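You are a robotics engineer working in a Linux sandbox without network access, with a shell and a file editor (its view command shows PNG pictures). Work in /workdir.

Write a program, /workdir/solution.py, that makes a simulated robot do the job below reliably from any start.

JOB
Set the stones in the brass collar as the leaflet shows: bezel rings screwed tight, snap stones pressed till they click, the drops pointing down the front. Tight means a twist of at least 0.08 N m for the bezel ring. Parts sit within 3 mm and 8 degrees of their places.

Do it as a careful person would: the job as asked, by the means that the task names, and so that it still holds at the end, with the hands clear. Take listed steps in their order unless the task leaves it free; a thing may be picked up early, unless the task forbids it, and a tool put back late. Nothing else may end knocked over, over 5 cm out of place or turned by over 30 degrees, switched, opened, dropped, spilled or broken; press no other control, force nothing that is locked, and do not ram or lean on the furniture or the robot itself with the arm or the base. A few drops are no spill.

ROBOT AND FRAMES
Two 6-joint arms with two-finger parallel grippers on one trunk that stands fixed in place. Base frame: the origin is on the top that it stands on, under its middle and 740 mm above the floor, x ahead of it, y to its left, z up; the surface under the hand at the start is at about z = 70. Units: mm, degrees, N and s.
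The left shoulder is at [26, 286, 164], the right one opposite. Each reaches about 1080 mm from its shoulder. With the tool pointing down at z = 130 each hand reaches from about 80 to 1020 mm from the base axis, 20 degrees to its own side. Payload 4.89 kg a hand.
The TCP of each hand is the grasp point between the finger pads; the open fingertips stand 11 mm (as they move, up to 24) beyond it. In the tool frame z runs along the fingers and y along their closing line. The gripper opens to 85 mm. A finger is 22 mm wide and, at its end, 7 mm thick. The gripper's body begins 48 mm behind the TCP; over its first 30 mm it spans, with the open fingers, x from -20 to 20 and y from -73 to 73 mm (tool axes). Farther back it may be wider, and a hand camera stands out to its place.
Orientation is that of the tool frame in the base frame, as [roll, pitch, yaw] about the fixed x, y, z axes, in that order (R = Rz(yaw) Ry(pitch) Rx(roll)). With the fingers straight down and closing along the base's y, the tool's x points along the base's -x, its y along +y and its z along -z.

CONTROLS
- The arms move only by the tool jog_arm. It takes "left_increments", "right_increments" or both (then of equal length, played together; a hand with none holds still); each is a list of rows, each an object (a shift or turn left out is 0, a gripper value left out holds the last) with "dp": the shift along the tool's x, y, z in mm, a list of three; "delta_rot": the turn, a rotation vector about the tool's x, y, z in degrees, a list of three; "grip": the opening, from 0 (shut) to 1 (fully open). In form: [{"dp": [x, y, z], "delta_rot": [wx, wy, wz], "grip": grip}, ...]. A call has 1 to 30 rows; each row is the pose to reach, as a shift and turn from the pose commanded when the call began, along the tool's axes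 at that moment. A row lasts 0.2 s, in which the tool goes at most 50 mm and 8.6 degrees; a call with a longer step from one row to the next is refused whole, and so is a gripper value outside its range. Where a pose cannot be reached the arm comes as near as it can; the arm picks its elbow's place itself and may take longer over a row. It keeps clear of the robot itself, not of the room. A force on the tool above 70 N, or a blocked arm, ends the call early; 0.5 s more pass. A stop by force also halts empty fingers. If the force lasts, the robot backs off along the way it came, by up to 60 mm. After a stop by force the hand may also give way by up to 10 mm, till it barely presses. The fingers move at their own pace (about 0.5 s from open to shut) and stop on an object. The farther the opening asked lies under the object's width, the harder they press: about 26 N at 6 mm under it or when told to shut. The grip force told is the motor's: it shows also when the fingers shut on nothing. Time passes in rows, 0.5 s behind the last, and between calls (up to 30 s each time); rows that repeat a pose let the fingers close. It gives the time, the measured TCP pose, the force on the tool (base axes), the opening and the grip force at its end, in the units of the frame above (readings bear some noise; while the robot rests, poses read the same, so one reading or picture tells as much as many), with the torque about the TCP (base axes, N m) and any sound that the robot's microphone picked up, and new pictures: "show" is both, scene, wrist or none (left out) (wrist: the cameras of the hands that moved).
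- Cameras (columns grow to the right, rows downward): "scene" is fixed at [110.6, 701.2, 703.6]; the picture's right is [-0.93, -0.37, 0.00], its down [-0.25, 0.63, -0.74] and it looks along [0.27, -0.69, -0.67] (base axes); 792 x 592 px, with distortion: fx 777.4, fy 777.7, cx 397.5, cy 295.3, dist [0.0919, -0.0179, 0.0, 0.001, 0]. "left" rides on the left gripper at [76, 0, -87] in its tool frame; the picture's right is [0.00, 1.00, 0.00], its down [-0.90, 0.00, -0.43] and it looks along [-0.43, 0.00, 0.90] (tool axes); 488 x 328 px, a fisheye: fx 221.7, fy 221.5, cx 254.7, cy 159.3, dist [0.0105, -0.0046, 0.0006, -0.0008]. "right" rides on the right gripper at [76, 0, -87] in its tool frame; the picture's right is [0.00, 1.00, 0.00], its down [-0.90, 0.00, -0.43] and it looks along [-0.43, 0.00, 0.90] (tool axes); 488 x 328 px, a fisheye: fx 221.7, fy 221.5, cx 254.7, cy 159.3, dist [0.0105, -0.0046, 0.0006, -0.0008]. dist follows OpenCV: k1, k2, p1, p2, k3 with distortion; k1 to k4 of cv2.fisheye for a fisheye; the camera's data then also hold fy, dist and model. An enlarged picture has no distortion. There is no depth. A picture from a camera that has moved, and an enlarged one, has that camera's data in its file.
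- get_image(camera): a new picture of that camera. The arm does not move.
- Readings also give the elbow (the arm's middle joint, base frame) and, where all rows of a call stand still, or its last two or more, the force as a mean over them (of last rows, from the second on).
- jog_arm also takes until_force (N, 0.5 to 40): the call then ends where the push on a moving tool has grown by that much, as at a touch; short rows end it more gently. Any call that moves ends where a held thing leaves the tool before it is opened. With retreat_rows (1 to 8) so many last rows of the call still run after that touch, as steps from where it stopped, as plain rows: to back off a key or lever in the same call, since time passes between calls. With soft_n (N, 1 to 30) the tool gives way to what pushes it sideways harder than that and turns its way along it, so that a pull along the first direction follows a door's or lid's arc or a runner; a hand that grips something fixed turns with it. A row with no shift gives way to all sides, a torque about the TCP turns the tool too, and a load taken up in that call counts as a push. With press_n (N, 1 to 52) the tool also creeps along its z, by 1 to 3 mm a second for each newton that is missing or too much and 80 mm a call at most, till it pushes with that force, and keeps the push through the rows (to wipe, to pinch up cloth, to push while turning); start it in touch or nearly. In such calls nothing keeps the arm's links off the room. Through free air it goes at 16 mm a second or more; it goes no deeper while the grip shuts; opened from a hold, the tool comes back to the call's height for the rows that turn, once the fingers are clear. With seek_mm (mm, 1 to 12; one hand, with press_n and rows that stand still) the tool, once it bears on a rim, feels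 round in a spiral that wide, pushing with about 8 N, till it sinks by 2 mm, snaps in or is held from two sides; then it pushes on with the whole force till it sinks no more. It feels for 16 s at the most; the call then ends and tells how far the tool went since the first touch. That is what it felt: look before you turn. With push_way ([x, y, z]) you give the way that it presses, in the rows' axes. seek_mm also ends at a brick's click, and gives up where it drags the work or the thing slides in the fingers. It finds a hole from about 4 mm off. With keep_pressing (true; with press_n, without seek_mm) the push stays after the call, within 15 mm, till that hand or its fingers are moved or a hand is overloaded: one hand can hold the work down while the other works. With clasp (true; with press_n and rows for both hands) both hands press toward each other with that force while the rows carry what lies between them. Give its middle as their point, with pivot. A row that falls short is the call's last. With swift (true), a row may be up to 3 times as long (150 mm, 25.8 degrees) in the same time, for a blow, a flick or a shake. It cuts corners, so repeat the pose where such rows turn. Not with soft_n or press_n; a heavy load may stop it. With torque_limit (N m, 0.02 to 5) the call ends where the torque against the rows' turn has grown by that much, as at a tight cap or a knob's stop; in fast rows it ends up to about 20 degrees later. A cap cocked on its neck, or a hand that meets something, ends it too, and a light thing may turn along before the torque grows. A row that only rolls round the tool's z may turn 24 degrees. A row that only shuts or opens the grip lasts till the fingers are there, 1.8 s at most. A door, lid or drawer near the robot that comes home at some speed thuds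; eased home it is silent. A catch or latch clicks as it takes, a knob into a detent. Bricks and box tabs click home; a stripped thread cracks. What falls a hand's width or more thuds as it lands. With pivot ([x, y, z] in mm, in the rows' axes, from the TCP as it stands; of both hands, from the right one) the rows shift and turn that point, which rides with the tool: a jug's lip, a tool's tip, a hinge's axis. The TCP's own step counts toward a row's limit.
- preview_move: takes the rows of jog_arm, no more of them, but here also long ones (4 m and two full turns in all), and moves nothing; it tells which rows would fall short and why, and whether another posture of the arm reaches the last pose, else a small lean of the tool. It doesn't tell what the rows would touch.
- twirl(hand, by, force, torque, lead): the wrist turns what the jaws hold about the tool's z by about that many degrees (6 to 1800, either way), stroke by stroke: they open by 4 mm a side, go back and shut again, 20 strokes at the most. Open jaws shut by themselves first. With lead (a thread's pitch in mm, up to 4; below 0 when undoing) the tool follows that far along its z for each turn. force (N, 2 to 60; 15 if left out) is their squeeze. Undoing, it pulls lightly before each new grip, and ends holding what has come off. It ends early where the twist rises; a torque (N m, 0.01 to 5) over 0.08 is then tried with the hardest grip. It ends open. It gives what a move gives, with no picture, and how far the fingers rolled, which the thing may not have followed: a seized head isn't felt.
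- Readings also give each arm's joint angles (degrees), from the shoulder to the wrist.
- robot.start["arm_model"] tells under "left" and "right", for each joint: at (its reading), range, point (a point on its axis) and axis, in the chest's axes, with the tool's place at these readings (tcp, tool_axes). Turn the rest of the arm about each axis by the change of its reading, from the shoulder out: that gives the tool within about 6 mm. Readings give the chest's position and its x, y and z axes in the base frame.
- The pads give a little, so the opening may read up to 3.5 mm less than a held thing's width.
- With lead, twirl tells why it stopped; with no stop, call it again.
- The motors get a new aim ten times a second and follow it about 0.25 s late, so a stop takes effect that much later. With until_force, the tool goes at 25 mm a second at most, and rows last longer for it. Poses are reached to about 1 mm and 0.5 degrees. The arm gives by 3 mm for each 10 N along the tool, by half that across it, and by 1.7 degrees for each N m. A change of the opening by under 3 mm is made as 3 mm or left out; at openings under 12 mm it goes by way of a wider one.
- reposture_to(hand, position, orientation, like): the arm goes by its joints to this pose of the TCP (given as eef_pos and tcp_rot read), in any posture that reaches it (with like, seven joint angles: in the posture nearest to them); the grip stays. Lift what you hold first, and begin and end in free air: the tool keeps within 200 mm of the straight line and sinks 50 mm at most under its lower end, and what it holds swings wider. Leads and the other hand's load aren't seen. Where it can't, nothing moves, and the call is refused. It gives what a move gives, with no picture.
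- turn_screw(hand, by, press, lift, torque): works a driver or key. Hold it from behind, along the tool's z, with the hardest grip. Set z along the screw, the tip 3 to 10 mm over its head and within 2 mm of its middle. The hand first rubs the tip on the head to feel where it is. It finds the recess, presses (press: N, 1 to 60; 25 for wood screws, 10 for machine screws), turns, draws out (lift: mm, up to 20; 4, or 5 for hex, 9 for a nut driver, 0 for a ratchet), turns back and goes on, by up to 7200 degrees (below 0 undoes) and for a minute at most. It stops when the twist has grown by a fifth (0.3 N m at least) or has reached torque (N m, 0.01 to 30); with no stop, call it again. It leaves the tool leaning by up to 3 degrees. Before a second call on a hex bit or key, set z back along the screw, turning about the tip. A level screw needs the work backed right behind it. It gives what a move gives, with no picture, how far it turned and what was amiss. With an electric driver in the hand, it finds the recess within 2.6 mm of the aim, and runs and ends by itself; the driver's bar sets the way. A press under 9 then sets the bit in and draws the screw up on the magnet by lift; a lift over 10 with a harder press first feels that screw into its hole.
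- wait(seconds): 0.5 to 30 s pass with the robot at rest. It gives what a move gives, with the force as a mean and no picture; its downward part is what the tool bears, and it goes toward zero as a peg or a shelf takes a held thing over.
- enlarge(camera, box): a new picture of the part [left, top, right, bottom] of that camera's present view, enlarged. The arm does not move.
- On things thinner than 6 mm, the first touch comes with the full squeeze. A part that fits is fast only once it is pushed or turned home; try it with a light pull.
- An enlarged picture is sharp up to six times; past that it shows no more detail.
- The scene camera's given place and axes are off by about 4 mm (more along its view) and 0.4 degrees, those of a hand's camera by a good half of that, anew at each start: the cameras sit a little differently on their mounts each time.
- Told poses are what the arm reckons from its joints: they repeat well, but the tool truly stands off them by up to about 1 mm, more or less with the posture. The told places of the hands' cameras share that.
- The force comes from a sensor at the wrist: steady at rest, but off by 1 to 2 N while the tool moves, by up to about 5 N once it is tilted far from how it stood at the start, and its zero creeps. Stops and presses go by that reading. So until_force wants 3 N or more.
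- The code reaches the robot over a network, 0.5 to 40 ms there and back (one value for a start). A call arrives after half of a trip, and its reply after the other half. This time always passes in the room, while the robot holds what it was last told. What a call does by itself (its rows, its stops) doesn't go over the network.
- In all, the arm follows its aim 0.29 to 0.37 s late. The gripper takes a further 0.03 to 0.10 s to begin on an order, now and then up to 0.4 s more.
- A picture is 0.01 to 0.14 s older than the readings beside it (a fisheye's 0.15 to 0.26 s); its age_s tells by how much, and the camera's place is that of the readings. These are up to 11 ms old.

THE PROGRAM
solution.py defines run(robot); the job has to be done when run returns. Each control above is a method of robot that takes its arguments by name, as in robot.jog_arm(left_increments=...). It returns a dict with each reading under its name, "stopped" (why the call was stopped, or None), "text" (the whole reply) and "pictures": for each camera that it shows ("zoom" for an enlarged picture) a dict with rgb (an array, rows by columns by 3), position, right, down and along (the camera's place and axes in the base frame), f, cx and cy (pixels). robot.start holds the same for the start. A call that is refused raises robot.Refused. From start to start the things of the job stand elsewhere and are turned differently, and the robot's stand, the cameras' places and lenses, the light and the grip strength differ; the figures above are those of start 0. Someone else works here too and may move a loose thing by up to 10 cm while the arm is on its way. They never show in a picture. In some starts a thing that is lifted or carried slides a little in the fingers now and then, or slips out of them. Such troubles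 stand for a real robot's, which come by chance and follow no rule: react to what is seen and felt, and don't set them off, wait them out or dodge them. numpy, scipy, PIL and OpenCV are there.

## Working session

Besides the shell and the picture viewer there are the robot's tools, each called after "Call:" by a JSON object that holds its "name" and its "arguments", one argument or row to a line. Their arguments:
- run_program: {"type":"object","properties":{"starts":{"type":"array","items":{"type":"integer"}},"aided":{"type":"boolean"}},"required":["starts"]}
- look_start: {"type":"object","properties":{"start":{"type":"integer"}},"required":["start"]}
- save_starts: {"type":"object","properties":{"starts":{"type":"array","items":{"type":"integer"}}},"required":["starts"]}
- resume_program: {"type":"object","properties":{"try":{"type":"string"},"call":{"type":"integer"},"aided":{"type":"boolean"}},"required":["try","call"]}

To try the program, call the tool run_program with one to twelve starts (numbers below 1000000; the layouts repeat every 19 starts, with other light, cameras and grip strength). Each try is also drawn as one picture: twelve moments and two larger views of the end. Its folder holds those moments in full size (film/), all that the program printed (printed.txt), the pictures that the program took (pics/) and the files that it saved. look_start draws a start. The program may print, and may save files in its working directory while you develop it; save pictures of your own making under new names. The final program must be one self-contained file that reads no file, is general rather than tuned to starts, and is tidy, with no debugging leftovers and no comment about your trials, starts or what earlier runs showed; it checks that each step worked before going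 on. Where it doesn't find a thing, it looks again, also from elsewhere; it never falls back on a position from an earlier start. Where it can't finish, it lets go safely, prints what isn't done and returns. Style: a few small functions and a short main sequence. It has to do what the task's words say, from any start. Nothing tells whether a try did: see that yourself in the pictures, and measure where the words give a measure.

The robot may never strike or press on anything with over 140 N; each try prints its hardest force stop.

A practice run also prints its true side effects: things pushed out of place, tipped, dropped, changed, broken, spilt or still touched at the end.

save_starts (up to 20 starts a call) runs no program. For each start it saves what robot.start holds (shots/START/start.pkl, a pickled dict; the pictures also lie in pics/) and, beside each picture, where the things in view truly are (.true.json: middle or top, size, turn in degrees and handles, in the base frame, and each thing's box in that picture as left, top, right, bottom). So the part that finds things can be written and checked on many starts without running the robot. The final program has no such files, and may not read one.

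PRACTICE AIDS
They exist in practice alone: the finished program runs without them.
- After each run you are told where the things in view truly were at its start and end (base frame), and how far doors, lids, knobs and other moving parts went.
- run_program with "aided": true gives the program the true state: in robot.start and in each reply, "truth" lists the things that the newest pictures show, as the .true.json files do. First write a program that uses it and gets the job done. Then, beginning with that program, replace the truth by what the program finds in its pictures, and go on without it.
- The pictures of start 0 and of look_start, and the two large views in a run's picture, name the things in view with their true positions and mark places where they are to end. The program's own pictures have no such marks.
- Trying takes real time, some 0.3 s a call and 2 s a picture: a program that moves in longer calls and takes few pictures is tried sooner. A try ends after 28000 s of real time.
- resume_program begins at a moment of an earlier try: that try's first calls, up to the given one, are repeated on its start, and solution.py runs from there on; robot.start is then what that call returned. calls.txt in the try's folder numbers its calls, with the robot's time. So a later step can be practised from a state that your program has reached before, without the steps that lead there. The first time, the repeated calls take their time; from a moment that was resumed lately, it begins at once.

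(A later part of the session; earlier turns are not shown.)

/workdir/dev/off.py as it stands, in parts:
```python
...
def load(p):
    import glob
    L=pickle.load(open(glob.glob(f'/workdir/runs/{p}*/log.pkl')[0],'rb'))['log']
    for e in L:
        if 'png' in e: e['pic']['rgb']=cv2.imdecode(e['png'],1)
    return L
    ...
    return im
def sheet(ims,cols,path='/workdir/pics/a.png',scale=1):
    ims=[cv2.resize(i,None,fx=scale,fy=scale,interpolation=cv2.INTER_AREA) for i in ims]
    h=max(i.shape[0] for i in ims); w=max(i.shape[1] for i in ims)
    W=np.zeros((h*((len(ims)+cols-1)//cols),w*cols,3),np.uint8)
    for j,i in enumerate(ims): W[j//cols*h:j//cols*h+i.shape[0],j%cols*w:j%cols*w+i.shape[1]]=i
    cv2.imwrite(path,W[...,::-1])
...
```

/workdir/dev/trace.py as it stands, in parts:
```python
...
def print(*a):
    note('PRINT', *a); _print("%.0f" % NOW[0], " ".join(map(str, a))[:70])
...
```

```bash
cd /workdir && cat dev/main.py | sed -n 420,1100p
```

```text
        box = [int(edge) for edge in np.r_[middle - half, middle + half]]
        return View(self.robot.enlarge(camera=self.side, box=box)["pictures"]["zoom"], position, axes)


class Bench:
    """The two hands, the one at work, where the collar lies and which of its seats are done."""

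    def __init__(self, robot):
        self.hands = [Hand(robot, side, sign) for side, sign in SIDES]
        self.hand = self.hands[0]
        self.collar = np.array([300.0, 0.0, 0.0])
        self.done = set()
        self.upset = set()           # kinds of which a part may have fallen over
        self.sights = {}             # the picture from each station before the work began
        self.turned = Counter()      # by how much each ring has been screwed down
        self.blocked = 0             # how often in a row the fingers could not get round a part

    def nearest(self, y):
        return self.hands[::1 if y >= 0 else -1]

    def use(self, hand):
        for other in self.hands:
            if other is not hand:
                other.park(True)
        hand.park(False)
        self.hand = hand
        return hand

    def open_seats(self, seats):
        return [seat for seat in seats if seat not in self.done]

    def taken(self, kind):
        """The places of set parts, where no loose part of this kind is to be sought. A ring may lie over a stone."""
        return [on_collar(self.collar, seat.place) for seat in self.done if kind is not RING or seat not in STONE_SEATS]


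# ---------------------------------------------------------------- the collar

def find_collar(bench):
    """Finds the collar roughly, by its outline, from high above."""
    hand = bench.hand
    for station in sorted(STATIONS, key=lambda s: np.hypot(*(s - bench.collar[:2])))[:4]:
        hand.move((*station, SURVEY), 0)
        centre = np.array([*station, PLATE])
        view = hand.look(centre, 200)
        neck = view.fit(COLLAR[:1], centre, 170)[0]
        votes, yaw = view.spin(COLLAR, neck, range(-60, 61), 1.0)
        if votes > 0.6:
            bench.collar = np.r_[(neck - turn(yaw).apply([*NECK, 0]))[:2], yaw]
            return
    raise Trouble("the collar is not to be seen")


def sight_studs(hand, collar, seats):
    """Takes one picture of these seats; gives it and the places of the studs found in it."""
    places = np.array([on_collar(collar, seat.place) for seat in seats])
    middle = (places.min(0) + places.max(0)) / 2
    view = hand.look(middle, np.abs(places - middle).max() + 25)
    fits = [view.fit(STUD, place, 11) for place in places]
    return view, [(seat, place) for seat, (place, votes) in zip(seats, fits) if votes > 0.6]


def calibrate(bench):
    """Works out how the camera sits on the hand, and the collar's pose, from the studs seen four ways."""
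    hand, seen = bench.hand, []

    def misses(x):
        out = [x[:3] * 0.01, x[3:6] * 0.1]
        for at, axes, place, ray in seen:
            position, camera = hand.camera(at, axes, x[:6])
            local = camera.inv().apply(on_collar(x[6:], place) - position)
            out.append(local[:2] - ray[:2] * local[2] / ray[2])
        return np.concatenate(out)

    for x, y, z, yaw in ((10, 45, 138, 0), (-10, -45, 128, 0), (-30, -20, 138, -90), (-50, 20, 138, -180)):
        hand.move(on_collar(bench.collar, (x, y * hand.sign), z), yaw * hand.sign)
        for group in (STUD_SEATS[:2], STUD_SEATS[2::2], STUD_SEATS[3::2]):
            view, studs = sight_studs(hand, bench.collar, group)
            seen += [(hand.at, hand.axes, seat.place, (place - view.position) @ view.axes) for seat, place in studs]
        result = least_squares(misses, np.r_[hand.mount, bench.collar], loss="soft_l1", f_scale=0.2)
        hand.mount, bench.collar = result.x[:6], result.x[6:]
    agree = len(seen) >= 16 and np.percentile(np.abs(result.fun), 85) < 0.4
    if not agree:
        hand.mount = np.zeros(6)
    return agree


def locate(bench):
    """Renews the collar's pose from the bare studs that the hand does not hide; tells whether it could."""
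    hand = bench.hand
    local = lambda seat: hand.axes.inv().apply(on_collar(bench.collar, seat.place) - hand.at)
    seats = [seat for seat in bench.open_seats(STUD_SEATS) if 0 < local(seat)[0] < 115 and abs(local(seat)[1]) < 110]
    studs = sight_studs(hand, bench.collar, seats)[1] if seats else []

    def misses(collar):
        return np.r_[np.ravel([(on_collar(collar, seat.place) - place)[:2] for seat, place in studs]),
                     0.02 * (collar[2] - bench.collar[2])]

    result = least_squares(misses, bench.collar, loss="soft_l1", f_scale=0.2)
    if np.sum(np.hypot(*result.fun[:-1].reshape(-1, 2).T) < 0.8) <= len(seats) / 2:
        return False
    bench.collar = result.x
    return True


def seated(bench, seat):
    """Where the part lies on its seat, a drop pointing to the front; None if it does not."""
    target = on_collar(bench.collar, seat.place, seat.kind.rest)
    view = bench.hand.look(target + 8 * UP, 26)
    place = view.part(seat.kind, target, 5)
    if place is None or np.linalg.norm(place - target) > 2.5:
        return None
    return None if seat.kind is DROP and abs(wrap(view.heading(place) - bench.collar[2])) > 4 else place


def overlook(bench):
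    """Holds the camera over the whole collar and makes sure of its place, by its studs or else by its rings."""
    for _ in range(3):
        bench.hand.go(on_collar(bench.collar, (28, 0), 125), bench.collar[2])
        if locate(bench) or all(seated(bench, seat) is not None for seat in RING_SEATS):
            return
        find_collar(bench)
    raise Trouble("the collar's studs are not to be seen")


# ---------------------------------------------------------------- fetching a part

def survey(bench, station):
    """Takes a wide picture from the station; gives it and the place under it."""
    hand = bench.use(bench.nearest(station[1])[0])
    hand.move((*station, SURVEY), 0)
    centre = np.array([*station, TRAY])
    return hand.look(centre, 200), centre


def search(bench, kind, near):
    """Yields places and headings of loose parts of this kind, looking from one station after another."""
    distance = lambda place: np.hypot(*np.subtract(place[:2], near[:2]))
    for station in sorted(STATIONS[:3], key=distance) + sorted(STATIONS[3:], key=distance):
        view, centre = survey(bench, station)
        places = list(view.peaks(kind, centre)[:4])
        if kind in bench.upset and station in bench.sights:
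            new = view.changes(kind, bench.sights[station], centre)
            places += [place for place in new if place[0] < bench.collar[0] + DEPTH and clear_of(places, place)][:8]
        for place in sorted(places, key=distance):
            if clear_of(bench.taken(kind), view.raised(place, PLATE)):
                yield place, view.heading(view.fit(kind.bodies, place, 3)[0]) if kind is DROP else 0


def beside(place, yaw, z, ahead=0, aside=0):
    """The pose this far past the place, as the camera looks, and this far to the robot's side of it."""
    forward, left = turn(yaw).apply(np.eye(3)[:2])[:, :2]
    return np.r_[place[:2] + ahead * forward + aside * np.copysign(1, left @ [-600, -place[1]]) * left, z, yaw]


def has_room(bench, kind, place, yaw):
    """Whether the opened fingers fit round the place between the parts that are set on the collar."""
    for seat in bench.done:
        way = np.abs(turn(-yaw).apply(on_collar(bench.collar, seat.place) - place)[:2])
        room = np.linalg.norm(np.maximum(way - [11, (kind.width + PLAY) / 2 + 7], 0))
        if np.linalg.norm(way) > 8 and room < seat.kind.width / 2 + 1.5:
            return False
    return True


def choose_grip(bench, seat, place, heading, attempt):
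    """Brings out a hand that reaches both part and seat; gives its yaw at the part and its yaw against the collar.

    A drop that cannot be taken so as to point to the front is taken in any way, to be set down and taken anew.
    """
    target = on_collar(bench.collar, seat.place)
    for aligned in (True, False) if seat.kind is DROP and bench.blocked < 2 else (False,):
        for hand in bench.nearest(place[1]):
            for offset in np.roll(seat.yaws, -attempt):
                last = hand.wound(bench.collar[2] + offset)
                yaws = [heading + offset] if aligned else np.roll(PICK_YAWS, -bench.blocked) * hand.sign
                for yaw in map(hand.wound, yaws):
                    if has_room(bench, seat.kind, place, yaw) and bench.use(hand).reaches([
                            *(beside(place, yaw, z) for z in (HOVER, 28, CARRY)),
                            beside(target, last, CARRY, 35), beside(target, last, 50)]):
                        return yaw, offset
    return None


def measure(bench, kind, rough, yaw):
    """Looks at a part from two poses, which tells on what level it stands; gives its place and the nearer view."""
    hand, above, views, found = bench.hand, beside(rough, yaw, CARRY), [], []
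    sides = (beside(rough, yaw, HOVER, *shift) for shift in SIDE_LOOKS)
    hand.grip(kind.width + PLAY)
    for pose in next((side for side in sides if hand.reaches([side, above])), beside(rough, yaw, HOVER)), above:
        hand.go(pose[:3], yaw)
        views.append(hand.look(rough + 14 * UP, 42))
    for level in LEVELS:
        far = views[0].part(kind, (*rough[:2], level), 18)
        near = None if far is None else views[1].part(kind, far, 8)
        if near is not None and clear_of([on_collar(bench.collar, NECK)], near, OPENING) != (level == FORM):
            found.append((np.linalg.norm(near - far), near))
    miss, place = min(found, key=lambda item: item[0], default=(np.inf, None))
    return (place if miss < 2.5 else None), views[1]


def close_on(hand, kind, target, *angles, slack=1.5):
    """Comes down round the part, with the TCP to the target, and grips it."""
    hand.grip(kind.width + PLAY)
    hand.go([*target[:2], CARRY], *angles)
    hand.go(target, step=4, until_force=5)
    hand.centre(np.zeros(3), target, (1, 1, 1))
    hand.grip(0)
    if not -slack < hand.gap - kind.width < min(slack, 2.5):
        hand.grip(max(kind.width, hand.gap) + PLAY)
        hand.rise()
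        raise Trouble("the fingers did not close on it")


def pick_up(bench, kind, place, yaw):
    """Grips the part and lifts it; gives the middle of its foot in the tool frame."""
    hand = bench.hand
    bench.blocked += 1
    close_on(hand, kind, place + kind.grip * UP, yaw)
    bench.blocked, hand.holding = 0, True
    foot = hand.axes.inv().apply(place - hand.at) * [1, 0, 1]
    hand.go([*hand.aim[:2], CARRY], step=15)
    return foot


def inspect(bench, kind, rough):
    """Looks at a part from all round; gives its middle, how far it leans and which way, or None if there is none."""
    hand, views, guess = bench.use(bench.nearest(rough[1])[0]), [], np.r_[rough[:2], PLATE]
    for shift in ROUND_LOOKS:
        pose = beside(rough, 0, HOVER, *shift)
        if hand.reaches([pose]) and hand.move(pose[:3], 0):
            views.append(hand.look(guess, 48))
    if len(views) < 2:
        return None
    score, middle, (x, y, z) = lie(kind, views, guess, bench.taken(kind))
    return (middle, *np.degrees([np.arccos(z), np.arctan2(-y, -x)])) if score > 0.5 else None


def stand_up(bench, kind, middle, lean, heading):
    """Moves a part that lies badly to the neck form, turning it toward upright on the way; tells whether it could."""
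    tilt, heading = (-30, 0) if lean > 150 else (0, heading)
    for offset, shift in product((0, 20, -20, 180, 50, -50, 90, -90), (0, 7, -7)):
        for hand in bench.nearest(middle[1]):
            yaw = hand.wound(heading + offset)
            tips = middle + turn(yaw).apply([shift, 0, 0])
            target = tips - down(yaw, tilt).apply([0, 0, FINGER + (0.5 if tilt else -4.5)])
            poses = [np.r_[target[:2], z, yaw, tilt] for z in (CARRY, target[2])]
            if has_room(bench, kind, tips, yaw) and bench.use(hand).reaches(poses):
                try:
                    close_on(hand, kind, target, yaw, tilt, slack=kind.width - 11)
                except Trouble:
                    hand.rise()
                    break
                bench.blocked, hand.holding = 0, True
                put_aside(bench, kind, 60 if lean > 35 else 0)
                return True
    return False


def fetch(bench, seat, near, attempt):
    """Finds a part for the seat and takes it; gives its foot in the tool frame and the hand's yaw against the collar."""
    kind = seat.kind
    for rough, heading in search(bench, kind, near):
        if kind in bench.upset:
            found = inspect(bench, kind, rough)
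            if found is None:
                continue
            if (found[1] > UPRIGHT or bench.blocked > 3) and stand_up(bench, kind, *found):
                raise Trouble("it lay badly and has been set down anew")
            if found[1] > UPRIGHT:
                continue
            rough = np.r_[found[0][:2], rough[2]]
        grip = choose_grip(bench, seat, rough, heading, attempt)
        if grip is None:
            continue
        yaw, offset = grip
        place, view = measure(bench, kind, rough, yaw)
        if place is None:
            continue
        twist = wrap(view.heading(place) - heading) if kind is DROP else 0
        if abs(twist) < 20:
            return pick_up(bench, kind, place, yaw + twist), offset
    raise Trouble("none is to be seen within reach")


# ---------------------------------------------------------------- setting a part

def check_hold(hand, kind, foot, offset):
    """Looks at the held part; gives its foot and the hand's yaw against the collar as they have to be now."""
    view = hand.look(hand.point(foot) + 8 * UP, 24)
    held = view.part(kind, hand.point(foot), 6)
    if held is None or np.linalg.norm(held - hand.point(foot)) > 1.4:
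        raise Trouble("it has slid in the fingers")
    slant = wrap(hand.aim[3] - view.heading(held) - offset) if kind is DROP else 0
    if abs(slant) > 8:
        raise Trouble("it points the wrong way in the fingers")
    return hand.axes.inv().apply(held - hand.at), offset + slant


def lower_onto(bench, seat, foot, offset):
    """Carries the held part to its seat and lowers it in. Under a ring that does not go on, the stone is in doubt."""
    hand, kind = bench.hand, seat.kind
    hand.clicked = False
    for nudge in NUDGES:
        yaw = hand.wound(bench.collar[2] + offset)
        hand.go(beside(on_collar(bench.collar, seat.place), yaw, CARRY, 35)[:3], yaw, step=25)
        if not locate(bench):
            overlook(bench)
        if kind is RING and seated(bench, STONE_UNDER[seat]) is None:
            break
        foot, offset = check_hold(hand, kind, foot, offset)
        target, yaw = on_collar(bench.collar, np.add(seat.place, nudge)), hand.wound(bench.collar[2] + offset)
        hand.go([*(target - down(yaw).apply(foot))[:2], CARRY], yaw)
        if hand.move([*hand.aim[:2], STUD_TOP + 3 + foot[2]], step=4, until_force=4):
            hand.centre(foot, target)
            if hand.touch(kind.rest - 3 + foot[2]) and hand.point(foot)[2] < STUD_TOP - 1.4:
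                return
        if hand.clicked:
            return
        hand.rise()
    bench.done.discard(STONE_UNDER.get(seat))
    raise Trouble("it does not go into its seat")


def let_go(hand, kind):
    hand.grip(kind.width + 7)
    hand.holding = False
    hand.rise()


def screw_tight(bench, seat, place):
    """Screws the ring down till it is tight. One that binds early is turned back, to be started again."""
    hand = bench.hand
    close_on(hand, RING, place + (RING.grip - 1.5) * UP)
    reply = hand.read(hand.robot.twirl(hand=hand.side, by=1100, force=25, torque=0.16, lead=PITCH))
    bench.turned[seat] += reply["fingers rolled"]
    if "twist" not in hand.stopped:
        raise Trouble("it does not get tight")
    if bench.turned[seat] < 450:
        hand.read(hand.robot.twirl(hand=hand.side, by=-bench.turned.pop(seat) - 180, force=60))
        raise Trouble("it binds before it is down")
    let_go(hand, RING)


def press_home(hand, place):
    """Presses on the stone's top with the shut fingers, harder each time, till it clicks."""
    hand.grip(0)
    hand.go([*place[:2], 66])
    hand.centre(np.zeros(3), place)
    if hand.touch(57):
        for force in (24, 36, 50):
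            if not hand.clicked:
                hand.read(hand.robot.jog_arm(**hand.rows([hand.aim] * 8), press_n=force))
    hand.rise()
    if not hand.clicked:
        raise Trouble("it does not click")


def put_aside(bench, kind, tilt=0):
    """Sets what the hand still holds down on the neck form, or notes that it has lost it."""
    hand, place = bench.hand, on_collar(bench.collar, ASIDE, CARRY)
    if hand.holding and hand.gap > 5:
        hand.rise()
        ways = ((yaw * hand.sign, tilt) for yaw in (90, -90))
        hand.move(place, *next((way for way in ways if hand.reaches([np.r_[place, way]])), (0, 0)), step=25)
        hand.touch(FINGER)
    if hand.holding and hand.gap < 5:
        bench.upset.add(kind)
    let_go(hand, kind)


def left_on(bench, seat):
    """Where an earlier attempt has left a part on the seat, or None. A stone may lie in its cup upside down."""
    place = seated(bench, seat)
    if place is not None and seat in STONE_SEATS:
        found = inspect(bench, seat.kind, place)
        if found is None or found[1] > UPRIGHT:
            bench.upset.add(seat.kind)
            return None
    return place


def set_part(bench, seat, attempt):
    """Brings a part to the seat, unless an earlier attempt has left one there, and fastens it."""
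    again = attempt > 0 or seat.kind in bench.upset
    near = bench.hand.at if again else (300, -280 if seat in STUD_SEATS else 280)
    overlook(bench)
    place = left_on(bench, seat) if again else None
    if place is None:
        lower_onto(bench, seat, *fetch(bench, seat, near, attempt))
        let_go(bench.hand, seat.kind)
        place = seated(bench, seat)
    if place is None:
        raise Trouble("it does not lie on its seat")
    if seat in RING_SEATS:
        screw_tight(bench, seat, place)
    elif seat in STUD_SEATS:
        press_home(bench.hand, place)
    bench.done.add(seat)


# ---------------------------------------------------------------- the job

def prepare(bench):
    """Brings both hands back over the leaflet, then finds the collar and sets up each hand's camera on it."""
    for hand in bench.hands:
        hand.rise(OVER_LEAFLET)
        hand.move([min(hand.at[0], 380), *hand.at[1:]])
    for hand in bench.hands:
        hand.home()
    for hand in bench.hands[::-1]:
        bench.use(hand)
        for _ in range(3):
            find_collar(bench)
            if calibrate(bench):
                break
        else:
            raise Trouble("the collar's studs are not to be seen")
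        bench.sights |= {s: survey(bench, s)[0] for s in STATIONS[:3] if bench.nearest(s[1])[0] is hand}


def fill_seats(bench):
    """Fills the seats in their order, starting afresh on one whenever a step goes wrong."""
    attempts = Counter()
    while seats := bench.open_seats(SEATS):
        seat = seats[0]
        if attempts[seat] == TRIES:
            raise Trouble(f"giving up on the {seat.name} {seat.kind.name}")
        try:
            set_part(bench, seat, attempts[seat])
        except Trouble as trouble:
            print(f"{seat.name} {seat.kind.name}: {trouble}")
            if attempts[seat] > 1:
                bench.upset.add(seat.kind)
            put_aside(bench, seat.kind)
        attempts[seat] += 1


def run(robot):
    bench = Bench(robot)
    try:
        prepare(bench)
        fill_seats(bench)
    except (Trouble, robot.Refused) as trouble:
        print(f"Stopped: {trouble}")
        if bench.hand.holding:
            put_aside(bench, bench.open_seats(SEATS)[0].kind)
    bench.hand.park(True)
    for seat in bench.open_seats(SEATS):
        print(f"Not done: {seat.name} {seat.kind.name}")
```

```bash
cd /workdir && ls runs | tail -20 && ls runs/033_* && cat dev/trace.py && cat dev/drop.py && cat /tmp/cfg.py
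```

```text
030_start17
030_start18
031_start164
031_start166
031_start168
031_start169
031_start170
031_start182
032_start166
032_start169
032_start170
032_start171
032_start172
032_start182
033_start171
033_start173
033_start174
033_start175
033_start176
033_start177
runs/033_start171:
calls.txt
film
film.png
log.pkl
pics
printed.txt
solution.py
trace.txt

runs/033_start173:
calls.txt
film
film.png
log.pkl
pics
printed.txt
solution.py
trace.txt

runs/033_start174:
calls.txt
film
film.png
log.pkl
pics
printed.txt
solution.py
trace.txt

runs/033_start175:
calls.txt
film
film.png
log.pkl
pics
printed.txt
solution.py
trace.txt

runs/033_start176:
calls.txt
film
film.png
log.pkl
pics
printed.txt
solution.py
trace.txt

runs/033_start177:
calls.txt
film
film.png
log.pkl
pics
printed.txt
solution.py
trace.txt


# ---- development trace
import pickle, sys, time, traceback
np.set_printoptions(precision=2, suppress=True, linewidth=250)
LOG, LINES, NOW = [], [], [0.0]
def note(*a):
    LINES.append('%6.1f ' % NOW[0] + ' '.join(str(x) for x in a))
_read = Hand.read
def read(self, reply, aim=None):
    NOW[0] = reply['time']
    if NOW[0] > 4000: raise TimeoutError('too long')
    r = _read(self, reply, aim)
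    ex = ' | '.join(l for l in reply['text'].split('\n') if l.startswith(('heard', 'stopped', 'fingers', 'strokes')))
    ex = ex.replace("the force on the tool changed by as much as was asked; the commanded pose now lies on the row's line, as far along as the tool got", 'TOUCH')
    f = sys._getframe(1); who = []
    while f and len(who) < 4: who.append(f.f_code.co_name); f = f.f_back
    if ex or who[0] in ('grip', 'press_home', 'screw_tight') or (aim is not None and np.linalg.norm(aim[:3] - self.at) > 3):
        note('  ', self.side[0], '<'.join(who), self.at, 'yaw %.1f' % self.aim[3], 'gap', self.gap, 'F', reply[self.side + '_contact_force'], ex, '' if aim is None or reply['stopped'] else 'off %.1f' % np.linalg.norm(aim[:3] - self.at))
    return r
Hand.read = read
_look = Hand.look
def look(self, point, radius):
    v = _look(self, point, radius); v.n = len(LOG)
    LOG.append(dict(tag=sys._getframe(1).f_code.co_name, P=np.array(point, float), side=self.side, png=cv2.imencode('.png', v.rgb.astype(np.uint8))[1], pic=dict(f=v.f, cx=v.centre[0], cy=v.centre[1]), at=self.at, axes=self.axes.as_matrix(), gap=self.gap, mount=self.mount.copy(), t=NOW[0]))
    return v
Hand.look = look
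_part = View.part
def part(self, kind, guess, reach):
    r = _part(self, kind, guess, reach)
    p, s = self.fit(kind.bodies, guess, reach)
    note('   part #%d' % self.n, sys._getframe(1).f_code.co_name, kind.name, p, 'd', (p - guess)[:2], 'votes %.2f col %.2f' % (s, self.colour(kind, p)), 'head %.1f' % self.heading(p) if kind is DROP else '', 'NONE' if r is None else '')
    LOG[self.n].setdefault('fits', []).append((kind.name, p))
    return r
View.part = part
_peaks = View.peaks
def peaks(self, kind, centre):
    r = _peaks(self, kind, centre)
    note('   peaks #%d' % self.n, kind.name, [(p[:2].tolist(), round(float(self.votes([b + p for b in kind.bodies], np.zeros(3), 1.0)), 2), round(float(self.colour(kind, p)), 2)) for p in r[:6]])
    return r
View.peaks = peaks
_touch = Hand.touch
def touch(self, z):
    r = _touch(self, z)
    loc = sys._getframe(1).f_locals
    if 'foot' in loc and 'target' in loc: note('   DEPTH', loc['kind'].name, self.point(loc['foot'])[2].round(2), 'xy', (self.point(loc['foot']) - loc['target'])[:2])
    return r
Hand.touch = touch
def wrap_fn(name, fmt):
    fn = globals()[name]
    def w(*a, **k):
        r = fn(*a, **k); note(name, fmt(a, r)); return r
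    globals()[name] = w
wrap_fn('find_collar', lambda a, r: a[0].collar)
wrap_fn('calibrate', lambda a, r: (r, a[0].hand.mount, a[0].collar))
wrap_fn('locate', lambda a, r: (r, a[0].hand.side, a[0].collar, len(LOG) - 1))
wrap_fn('choose_grip', lambda a, r: (a[0].hand.side, r))
wrap_fn('pick_up', lambda a, r: r)
wrap_fn('measure', lambda a, r: r[0])
wrap_fn('check_hold', lambda a, r: r)
wrap_fn('set_part', lambda a, r: 'DONE %s %s\n' % (a[1].name, a[1].kind.name))
wrap_fn('lie', lambda a, r: (a[0].name, [v.n for v in a[1]], 'votes %.2f' % r[0], r[1], r[2], 'tilt %.0f' % np.degrees(np.arccos(r[2][2]))))
_changes = View.changes
def changes(self, kind, earlier, centre):
    r = _changes(self, kind, earlier, centre); note('   changes #%d #%d' % (self.n, earlier.n), r[:, :2].tolist()); return r
View.changes = changes
_print = print
def print(*a):
    note('PRINT', *a); _print("%.0f" % NOW[0], " ".join(map(str, a))[:70])
_run = run
def run(robot):
    t = time.time()
    try:
        _run(robot)
    except Exception:
        print(traceback.format_exc())
    _print('sim %.0f s, real %.0f s, %d pictures' % (NOW[0], time.time() - t, len(LOG)))
    open('trace.txt', 'w').write('\n'.join(LINES)); pickle.dump(dict(log=LOG), open('log.pkl', 'wb'))

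# ---- practice: let parts fall on their first carry
import random
RND, DROPPED = random.Random(), set()
_lower = lower_onto
def lower_onto(bench, seat, foot, offset):
    if SEATS.index(seat) in DROP_SEATS and seat not in DROPPED:
        DROPPED.add(seat); hand = bench.hand
        RND.seed(int(hand.robot.start['left_eef_pos'][0] * 10) + 1000 * SEATS.index(seat) + SEED)
        src = hand.at.copy(); dst = on_collar(bench.collar, seat.place)
        p = src + RND.uniform(0.0, 1.0) * (dst - src); p[2] = RND.uniform(72, 84)
        for k in range(8):
            yaw, tilt = hand.sign * RND.uniform(-130, 130), RND.choice(TILTS)
            if hand.reaches([np.r_[p, yaw, tilt]]): break
        else: yaw, tilt = 0, 0
        hand.move(p, yaw, tilt)
        hand.grip(seat.kind.width + 15); hand.grip(0)
        hand.move(p, 0)
        raise Trouble('DROPPED at %s tilt %d' % (p, tilt))
    return _lower(bench, seat, foot, offset)
_inspect = inspect
def inspect(bench, kind, rough):
    n = len(LOG); r = _inspect(bench, kind, rough)
    T = bench.hand.robot.wait(seconds=0.5).get('truth') or []
    T = [t for t in T if np.hypot(*(np.array(t['centre'][:2]) - rough[:2])) < 25 and max(t['size']) < 40]
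    note('   TRUTH', rough, [(t['name'], t['centre'], t['tilt']) for t in T])
    for e in LOG[n:]: e.update(kind=kind.name, rough=rough, truths=T, group=n)
    return r
TILTS, SEED = (0, 0, 30, 50, 70), 2
class Pick:
    def __contains__(self, i): return i in self.seats
DROP_SEATS = Pick()
_prepare = prepare
def prepare(bench):
    r = random.Random(int(bench.hand.robot.start['left_eef_pos'][0] * 10) + SEED)
    DROP_SEATS.seats = [r.randrange(0, 3), r.randrange(3, 6), r.randrange(6, 12), r.randrange(6, 12)]
    _prepare(bench)
```

```bash
cd /workdir && cat runs/033_start177/printed.txt | cut -c1-200; grep -n -E "stopped|off [0-9]" runs/033_start177/trace.txt | cut -c1-260 | head -80; head -c 1500 runs/033_start177/calls.txt
```

```text
194 left turquoise stone: DROPPED at [231.21 299.1   82.71] tilt 70
268 left turquoise stone: it lay badly and has been set down anew
688 right bezel ring: DROPPED at [296.85 103.89  83.5 ] tilt 50
1088 right bezel ring: none is to be seen within reach
1406 right bezel ring: none is to be seen within reach
1752 right bezel ring: none is to be seen within reach
2065 right bezel ring: none is to be seen within reach
2426 right bezel ring: none is to be seen within reach
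2795 right bezel ring: none is to be seen within reach
3132 right bezel ring: none is to be seen within reach
3468 right bezel ring: none is to be seen within reach
3849 right bezel ring: none is to be seen within reach
4010 Traceback (most recent call last):
  File "solution.py", line 943, in 
sim 4010 s, real 4123 s, 586 pictures
8: 108.0    l grip<measure<w<fetch [300.3 280.2 329.1] yaw 0.0 gap 31.6 F [-0.4, -0.8, 0.1]  off 1.0
22: 115.2    l grip<close_on<pick_up<w [319.3 380.   75.4] yaw 0.0 gap 31.6 F [0.3, -0.3, 0.2]  off 0.9
23: 125.9    l grip<close_on<pick_up<w [320.  379.7  31.5] yaw 0.0 gap 22.4 F [-0.4, 0.6, 0.5]  off 0.9
28: 138.7    l move<touch<touch<lower_onto [249.5  48.9  52.2] yaw 0.0 gap 22.4 F [-0.5, 0.0, 1.1] stopped in row 10 (left hand): TOUCH 
30: 140.1    l grip<let_go<set_part<w [249.5  48.9  52.1] yaw 0.0 gap 29.6 F [-0.2, 0.1, 0.7]  off 0.1
37: 160.2    r grip<measure<w<fetch [ 300.6 -278.7  330.5] yaw 0.2 gap 31.2 F [0.2, -0.1, 0.0]  off 0.5
51: 169.2    r grip<close_on<pick_up<w [228.3 309.9  75.9] yaw 0.0 gap 31.2 F [0.1, -0.2, 0.5]  off 0.3
52: 181.9    r grip<close_on<pick_up<w [229.  311.4  30.3] yaw 0.2 gap 22.4 F [0.1, -0.4, 0.4]  off 0.0
54: 188.8    r grip<lower_onto<set_part<w [230.7 299.   82.8] yaw -47.6 gap 38.0 F [3.2, 2.3, -1.2]  off 0.5
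55: 190.2    r grip<lower_onto<set_part<w [230.7 299.   82.8] yaw -47.6 gap 0.0 F [3.2, 2.2, -1.5]  off 0.5
57: 195.4    r grip<let_go<put_aside<fill_seats [230.5 299.   82.9] yaw 0.0 gap 30.0 F [0.1, -0.5, 0.0]  off 0.7
64: 239.2    r grip<close_on<stand_up<fetch [ 299.4 -279.5  329.6] yaw 0.0 gap 30.0 F [-0.5, 0.3, 0.2]  off 0.9
65: 253.2    r grip<close_on<stand_up<fetch [231.8 324.9  33.9] yaw 138.5 gap 22.8 F [0.1, -0.2, 0.2]  off 1.0
66: 265.5    r move<touch<touch<put_aside [355.2  50.1  50.3] yaw 90.4 gap 22.8 F [-3.0, 0.7, 1.2] stopped in row 12 (right hand): TOUCH 
67: 266.9    r grip<let_go<put_aside<stand_up [355.2  50.1  50.2] yaw 90.4 gap 29.2 F [-2.9, 1.0, 0.6]  off 0.1
69: 269.3    r grip<let_go<put_aside<fill_seats [355.3  49.2  75.5] yaw 90.4 gap 29.2 F [-3.3, 0.8, 0.2]  off 1.0
77: 313.6    l grip<measure<w<fetch [423.9 194.5 115.2] yaw 0.0 gap 32.8 F [-0.6, 0.0, 0.5]  off 0.5
91: 320.9    l grip<close_on<pick_up<w [356.   41.   76.2] yaw 0.0 gap 32.8 F [-0.5, -0.4, 0.0]  off 0.7
92: 329.3    l grip<close_on<pick_up<w [355.9  40.9  55.1] yaw 0.0 gap 22.4 F [-0.4, 0.1, -0.2]  off 0.7
97: 343.5    l move<touch<touch<lower_onto [267.2 106.1  52.3] yaw -0.1 gap 22.4 F [-0.6, 0.3, 0.8] stopped in row 9 (left hand): TOUCH 
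99: 344.7    l grip<let_go<set_part<w [267.2 106.1  52.3] yaw -0.1 gap 30.0 F [-0.4, -0.2, 0.2]  off 0.0
112: 384.5    r grip<measure<w<fetch [ 299.3 -279.6  329.9] yaw 0.0 gap 32.0 F [0.0, -0.3, 0.1]  off 0.8
126: 393.8    r grip<close_on<pick_up<w [250.8 356.6  75.9] yaw -0.1 gap 32.0 F [-0.2, -0.3, -0.3]  off 1.3
127: 404.5    r grip<close_on<pick_up<w [248.7 355.9  31.6] yaw 0.0 gap 22.4 F [0.1, 0.1, -0.5]  off 0.7
132: 421.3    r move<touch<touch<lower_onto [265.7  -6.6  52.1] yaw -0.1 gap 22.4 F [0.1, -0.2, 0.4] stopped in row 9 (right hand): TOUCH 
134: 422.7    r grip<let_go<set_part<w [265.6  -6.6  52. ] yaw -0.1 gap 30.0 F [-0.1, 0.1, 0.1]  off 0.1
141: 441.2    l grip<measure<w<fetch [300.1 280.3 330. ] yaw 0.0 gap 42.0 F [-0.9, 0.0, 0.3]  off 0.3
151: 448.6    l grip<close_on<pick_up<w [328.6 260.6  76. ] yaw 0.0 gap 42.0 F [-0.4, -0.9, 0.4]  off 0.8
152: 457.1    l grip<close_on<pick_up<w [328.5 260.4  32.6] yaw 0.0 gap 32.8 F [-0.2, 0.1, 0.5]  off 0.9
158: 473.4    l move<touch<touch<lower_onto [249.3  50.1  54.3] yaw -0.1 gap 32.8 F [-0.9, 0.0, 0.3] stopped in row 8 (left hand): TOUCH 
160: 474.8    l grip<let_go<set_part<w [249.3  50.1  54.3] yaw -0.1 gap 39.6 F [-0.3, 0.0, 0.3]  off 0.0
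162: 478.3    l grip<close_on<screw_tight<set_part [249.   50.3  75.8] yaw -0.1 gap 42.8 F [-0.9, 0.6, 0.2]  off 0.4
163: 486.8    l grip<close_on<screw_tight<set_part [248.7  49.5  52.8] yaw -0.1 gap 32.8 F [-0.7, -0.2, 0.1]  off 0.6
164: 537.6    l screw_tight<set_part<w<fill_seats [248.1  50.1  51.4] yaw -131.8 gap 49.2 F [-0.7, -0.4, -0.1] fingers rolled: 687.0 | strokes: 6 | stopped: the twist at the wrist rose to the torque asked for 
165: 539.0    l grip<let_go<screw_tight<set_part [248.1  50.1  51.4] yaw -131.8 gap 39.2 F [-0.7, 0.2, 0.2]  off 0.0
171: 551.3    l grip<measure<w<fetch [299.2 280.7 329.4] yaw 0.0 gap 42.4 F [-0.4, -0.4, 0.0]  off 1.2
181: 558.8    l grip<close_on<pick_up<w [349.3 309.8  75.4] yaw 0.0 gap 42.4 F [-0.4, 0.0, -0.1]  off 0.9
182: 568.2    l grip<close_on<pick_up<w [350.3 310.6  32.9] yaw 0.0 gap 32.8 F [-0.4, -0.1, 0.4]  off 0.9
188: 580.4    l move<touch<touch<lower_onto [269.5 107.   54.6] yaw -2.3 gap 32.8 F [-0.6, 0.0, 0.1] stopped in row 7 (left hand): TOUCH 
190: 581.8    l grip<let_go<set_part<w [269.6 107.   54.6] yaw -2.3 gap 39.6 F [-0.9, -0.3, 0.3]  off 0.1
192: 585.4    l grip<close_on<screw_tight<set_part [269.7 106.9  76.1] yaw -2.3 gap 42.8 F [-0.7, -0.2, -0.2]  off 0.2
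193: 593.8    l grip<close_on<screw_tight<set_part [270.5 106.7  52.5] yaw -2.3 gap 32.8 F [-1.6, 0.2, 0.8]  off 0.5
194: 654.4    l screw_tight<set_part<w<fill_seats [269.6 107.2  50.6] yaw -19.1 gap 48.8 F [-0.4, 0.0, 0.2] fingers rolled: 728.0 | strokes: 7 | stopped: the twist at the wrist rose to the torque asked for 
195: 655.8    l grip<let_go<screw_tight<set_part [269.6 107.2  50.6] yaw -19.1 gap 39.6 F [-0.5, 0.1, 0.4]  off 0.0
201: 665.2    l grip<measure<w<fetch [300.  279.9 330.4] yaw 0.0 gap 42.8 F [-0.8, -0.3, -0.1]  off 0.4
211: 672.6    l grip<close_on<pick_up<w [371.7 360.1  76.3] yaw 0.0 gap 42.8 F [-0.6, -0.4, 0.3]  off 0.4
212: 678.1    l grip<close_on<pick_up<w [373.2 361.1  33. ] yaw 0.0 gap 32.8 F [-0.5, -0.2, 0.4]  off 0.2
214: 683.5    l grip<lower_onto<set_part<w [297.1 103.5  83.4] yaw 17.4 gap 47.6 F [-0.8, -0.2, -0.5]  off 0.5
215: 685.1    l grip<lower_onto<set_part<w [297.1 103.5  83.4] yaw 17.4 gap 0.0 F [-1.0, 0.0, -0.7]  off 0.5
217: 689.3    l grip<let_go<put_aside<fill_seats [297.  103.9  83.9] yaw 0.0 gap 40.0 F [-0.5, -0.2, 0.5]  off 0.4
257:1091.5    r grip<let_go<put_aside<fill_seats [ 379.5 -400.7  330.4] yaw 0.0 gap 40.0 F [0.2, 0.0, -0.8]  off 0.9
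291:1409.1    l grip<let_go<put_aside<fill_seats [380.  400.4 330.3] yaw 0.0 gap 40.0 F [-0.3, -0.9, 0.6]  off 0.5
329:1754.8    r grip<let_go<put_aside<fill_seats [ 380.3 -400.2  330.1] yaw 0.0 gap 40.0 F [0.7, 0.5, -0.9]  off 0.4
363:2068.5    l grip<let_go<put_aside<fill_seats [379.9 400.2 330.8] yaw 0.0 gap 40.0 F [-0.3, -1.2, 0.0]  off 0.8
403:2429.6    r grip<let_go<put_aside<fill_seats [ 379.6 -400.2  330. ] yaw 0.0 gap 40.0 F [0.7, 0.1, -0.3]  off 0.4
445:2799.2    l grip<let_go<put_aside<fill_seats [378.5 400.2 331.3] yaw 0.3 gap 40.0 F [-0.6, -1.2, 0.0]  off 0.0
483:3135.3    r grip<let_go<put_aside<fill_seats [ 380.6 -400.5  329.6] yaw 0.0 gap 40.8 F [1.1, -0.6, 0.0]  off 0.9
521:3471.4    l grip<let_go<put_aside<fill_seats [379.7 400.1 331.2] yaw 0.0 gap 40.0 F [-0.5, -1.4, 0.4]  off 1.2
561:3852.8    r grip<let_go<put_aside<fill_seats [ 380.6 -400.1  329.8] yaw 0.0 gap 40.8 F [0.6, -0.3, -0.5]  off 0.6
602:    if self.read(self.robot.jog_arm(**self.rows([*leg, leg[-1]]), **options), leg[-1])["stopped"]:
1 2.6 s jog_arm
2 4.4 s jog_arm
3 6.7 s jog_arm
4 8.4 s jog_arm
5 9.8 s reposture_to
6 11.2 s reposture_to
7 12.2 s jog_arm
8 14.8 s jog_arm
9 17.4 s jog_arm
10 18.4 s wait
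11 19.4 s wait
12 19.4 s enlarge
13 21.4 s jog_arm
14 22.4 s wait
15 22.4 s enlarge
16 23.5 s wait
17 23.5 s enlarge
18 24.7 s wait
19 24.7 s enlarge
20 26.2 s jog_arm
21 27.3 s wait
22 28.3 s wait
23 28.3 s enlarge
24 29.4 s wait
25 29.4 s enlarge
26 30.5 s wait
27 30.6 s enlarge
28 33.9 s jog_arm
29 34.9 s wait
30 34.9 s enlarge
31 36.0 s wait
32 36.0 s enlarge
33 37.2 s wait
34 37.2 s enlarge
35 40.5 s jog_arm
36 41.6 s wait
37 41.6 s enlarge
38 42.7 s wait
39 42.7 s enlarge
40 43.8 s wait
41 43.8 s enlarge
42 47.2 s jog_arm
43 48.2 s wait
44 51.2 s jog_arm
45 52.2 s wait
46 52.2 s enlarge
47 53.3 s jog_arm
48 55.9 s jog_arm
49 58.5 s jog_arm
50 60.7 s jog_arm
51 61.7 s wait
52 61.7 s enlarge
53 63.8 s jog_arm
54 64.8 s wait
55 64.9 s enlarge
56 66.0 s wait
57 66.0 s enlarge
58 67.1 s wait
59 67.1 s enlarge
60 68.7 s jog_arm
61 69.7 s wait
62 69.7 s enlarge
63 70.8 s wait
64 70.8 s enlarge
65 72.0 s wait
66 72.0 s enlarge
67 75.3 s jog_arm
68 76.3 s wait
69 77.3 s wait
70 77.3 s enlarge
71 78.5 s wait
72 78.5 s enlarge
73 79.6 s wait
74 79.6 s enlarge
75 83.0 s jog_arm
76 84.0 s wait
77 84.0 s enlarge
78 85.1 s wait
79 85.2 s enlarge
80 86.3 s wait
81 86.3 s enlarge
82 89.7 s jog_arm
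83 92.7 s jog_arm
84 93.7 s wait
85 94.7 s wait
86 94.7 s enlarge
87 97.1 s jog_arm
88 98.1 s wait
89 98.2 s enlarge
90 1
```

View /workdir/runs/033_start177/film.png

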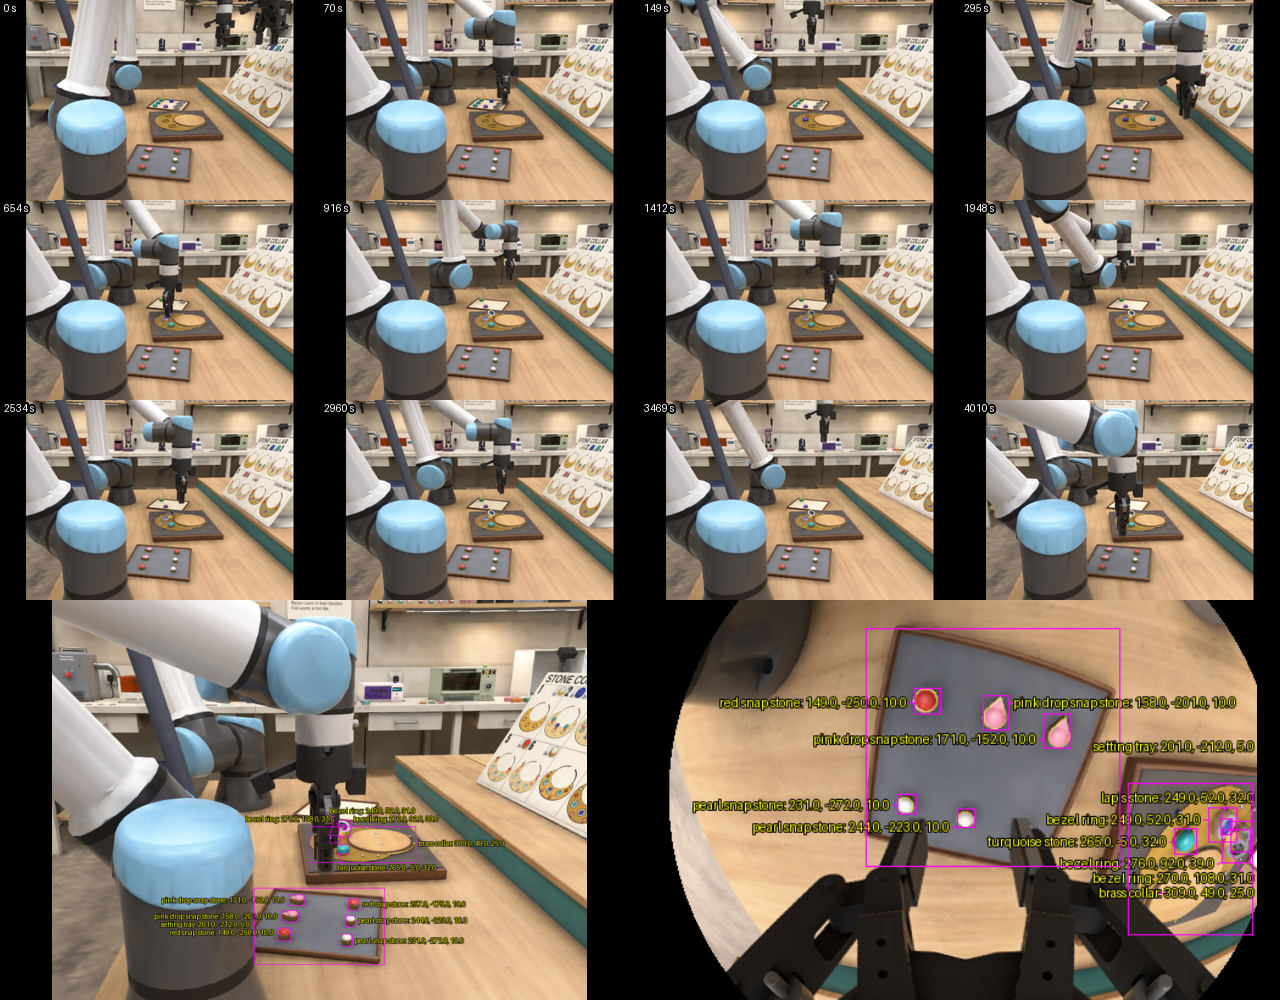

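```bash
cd /workdir && ls runs/033_start177/film; ls runs/033_start177/pics | head -5; ls runs/033_start177/pics | wc -l; ls shots/177 shots/177/pics 2>/dev/null; python3 - <<'E'
import json,glob
for f in glob.glob('/workdir/shots/177/pics/*.true.json'):
    d=json.load(open(f))
    d=d if isinstance(d,list) else d.get('things',d)
    for t in d:
        if 'leaflet' in t['name'] : print(f[-22:],t)
E
python3 - <<'E'
import pickle
s=pickle.load(open('/workdir/shots/177/start.pkl','rb'))
print({k:v for k,v in s.items() if 'pos' in k or 'rot' in k or 'joint' in k or 'elbow' in k})
E
```

```text
00_0s.png
01_70s.png
02_149s.png
03_295s.png
04_654s.png
05_916s.png
06_1412s.png
07_1948s.png
08_2534s.png
09_2960s.png
10_3469s.png
11_4010s.png
000_left.json
000_left.png
000_right.json
000_right.png
000_scene.json
1178
shots/177:
pics
start.pkl

shots/177/pics:
000_left.json
000_left.png
000_left.true.json
000_right.json
000_right.png
000_right.true.json
000_scene.json
000_scene.png
000_scene.true.json
cs/000_scene.true.json {'name': 'leaflet', 'centre': [642.0, 50.0, 203.0], 'size': [420.0, 193.0, 265.0], 'yaw': -90.0, 'tilt': 0, 'foot_top_z': [70.0, 335.0], 'box': [580, 107, 807, 382]}
cs/000_scene.true.json {'name': 'leaflet', 'centre': [873.0, 50.0, 203.0], 'size': [420.0, 193.0, 265.0], 'yaw': 90.0, 'tilt': 0, 'foot_top_z': [70.0, 335.0], 'box': [770, 106, 807, 114]}
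cs/000_right.true.json {'name': 'leaflet', 'centre': [642.0, 50.0, 203.0], 'size': [420.0, 193.0, 265.0], 'yaw': -90.0, 'tilt': 0, 'foot_top_z': [70.0, 335.0], 'box': [146, 105, 498, 322]}
cs/000_right.true.json {'name': 'leaflet', 'centre': [873.0, 50.0, 203.0], 'size': [420.0, 193.0, 265.0], 'yaw': 90.0, 'tilt': 0, 'foot_top_z': [70.0, 335.0], 'box': [354, 305, 411, 347]}
ics/000_left.true.json {'name': 'leaflet', 'centre': [642.0, 50.0, 203.0], 'size': [420.0, 193.0, 265.0], 'yaw': -90.0, 'tilt': 0, 'foot_top_z': [70.0, 335.0], 'box': [4, 96, 191, 353]}
ics/000_left.true.json {'name': 'leaflet', 'centre': [873.0, 50.0, 203.0], 'size': [420.0, 193.0, 265.0], 'yaw': 90.0, 'tilt': 0, 'foot_top_z': [70.0, 335.0], 'box': [3, 193, 208, 375]}
{'left_eef_pos': [579.7, 415.4, 292.0], 'left_tcp_rot': [-180.0, 0.1, 180.0], 'left_joint angles': [-14.5, 1.8, 0.0, 96.2, 98.1, 89.9, -14.5], 'left_elbow': [75.2, 417.0, 589.1], 'right_eef_pos': [558.1, -57.7, 327.3], 'right_tcp_rot': [180.0, 0.0, -180.0], 'right_joint angles': [23.5, 14.9, 0.0, 75.9, 90.8, 90.0, 23.5], 'right_elbow': [156.9, -370.1, 575.1], 'chest position': [-0.2, 0.2, 164.1]}
```

```bash
cd /workdir && python3 - <<'E'
import cv2,glob,numpy as np
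fs=sorted(glob.glob('runs/033_start177/film/*.png'))
ims=[cv2.imread(f) for f in fs]
print(ims[0].shape)
h,w=ims[0].shape[:2]
crops=[cv2.putText(cv2.resize(i[int(h*.1):int(h*.7),int(w*.7):],None,fx=1.1,fy=1.1).copy(),f.split('/')[-1][:-4],(5,20),0,.6,(0,0,255),2) for i,f in zip(ims,fs)]
cv2.imwrite('pics/a.png',np.vstack([np.hstack(crops[:6]),np.hstack(crops[6:])]))
E
tail -c 600 runs/033_start177/calls.txt; grep -c . runs/033_start177/calls.txt; grep -v -E "jog_arm|wait|enlarge|preview" runs/033_start177/calls.txt
```

```text
(400, 640, 3)
3965.0 s wait
2613 3965.0 s enlarge
2614 3965.0 s preview_move
2615 3966.8 s jog_arm
2616 3967.8 s wait
2617 3967.9 s enlarge
2618 3967.9 s preview_move
2619 3969.7 s jog_arm
2620 3970.7 s wait
2621 3970.7 s enlarge
2622 3987.3 s wait
2623 3987.3 s preview_move
2624 3988.9 s jog_arm
2625 3990.0 s wait
2626 3990.0 s enlarge
2627 3990.0 s preview_move
2628 3991.6 s jog_arm
2629 3992.6 s wait
2630 3992.7 s enlarge
2631 3992.7 s preview_move
2632 3994.5 s jog_arm
2633 3995.5 s wait
2634 3995.5 s enlarge
2635 3995.5 s preview_move
2636 4008.8 s wait
2637 4008.8 s preview_move
2638 4010.0 s jog_arm
2638
5 9.8 s reposture_to
6 11.2 s reposture_to
427 537.6 s twirl
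476 654.4 s twirl
```

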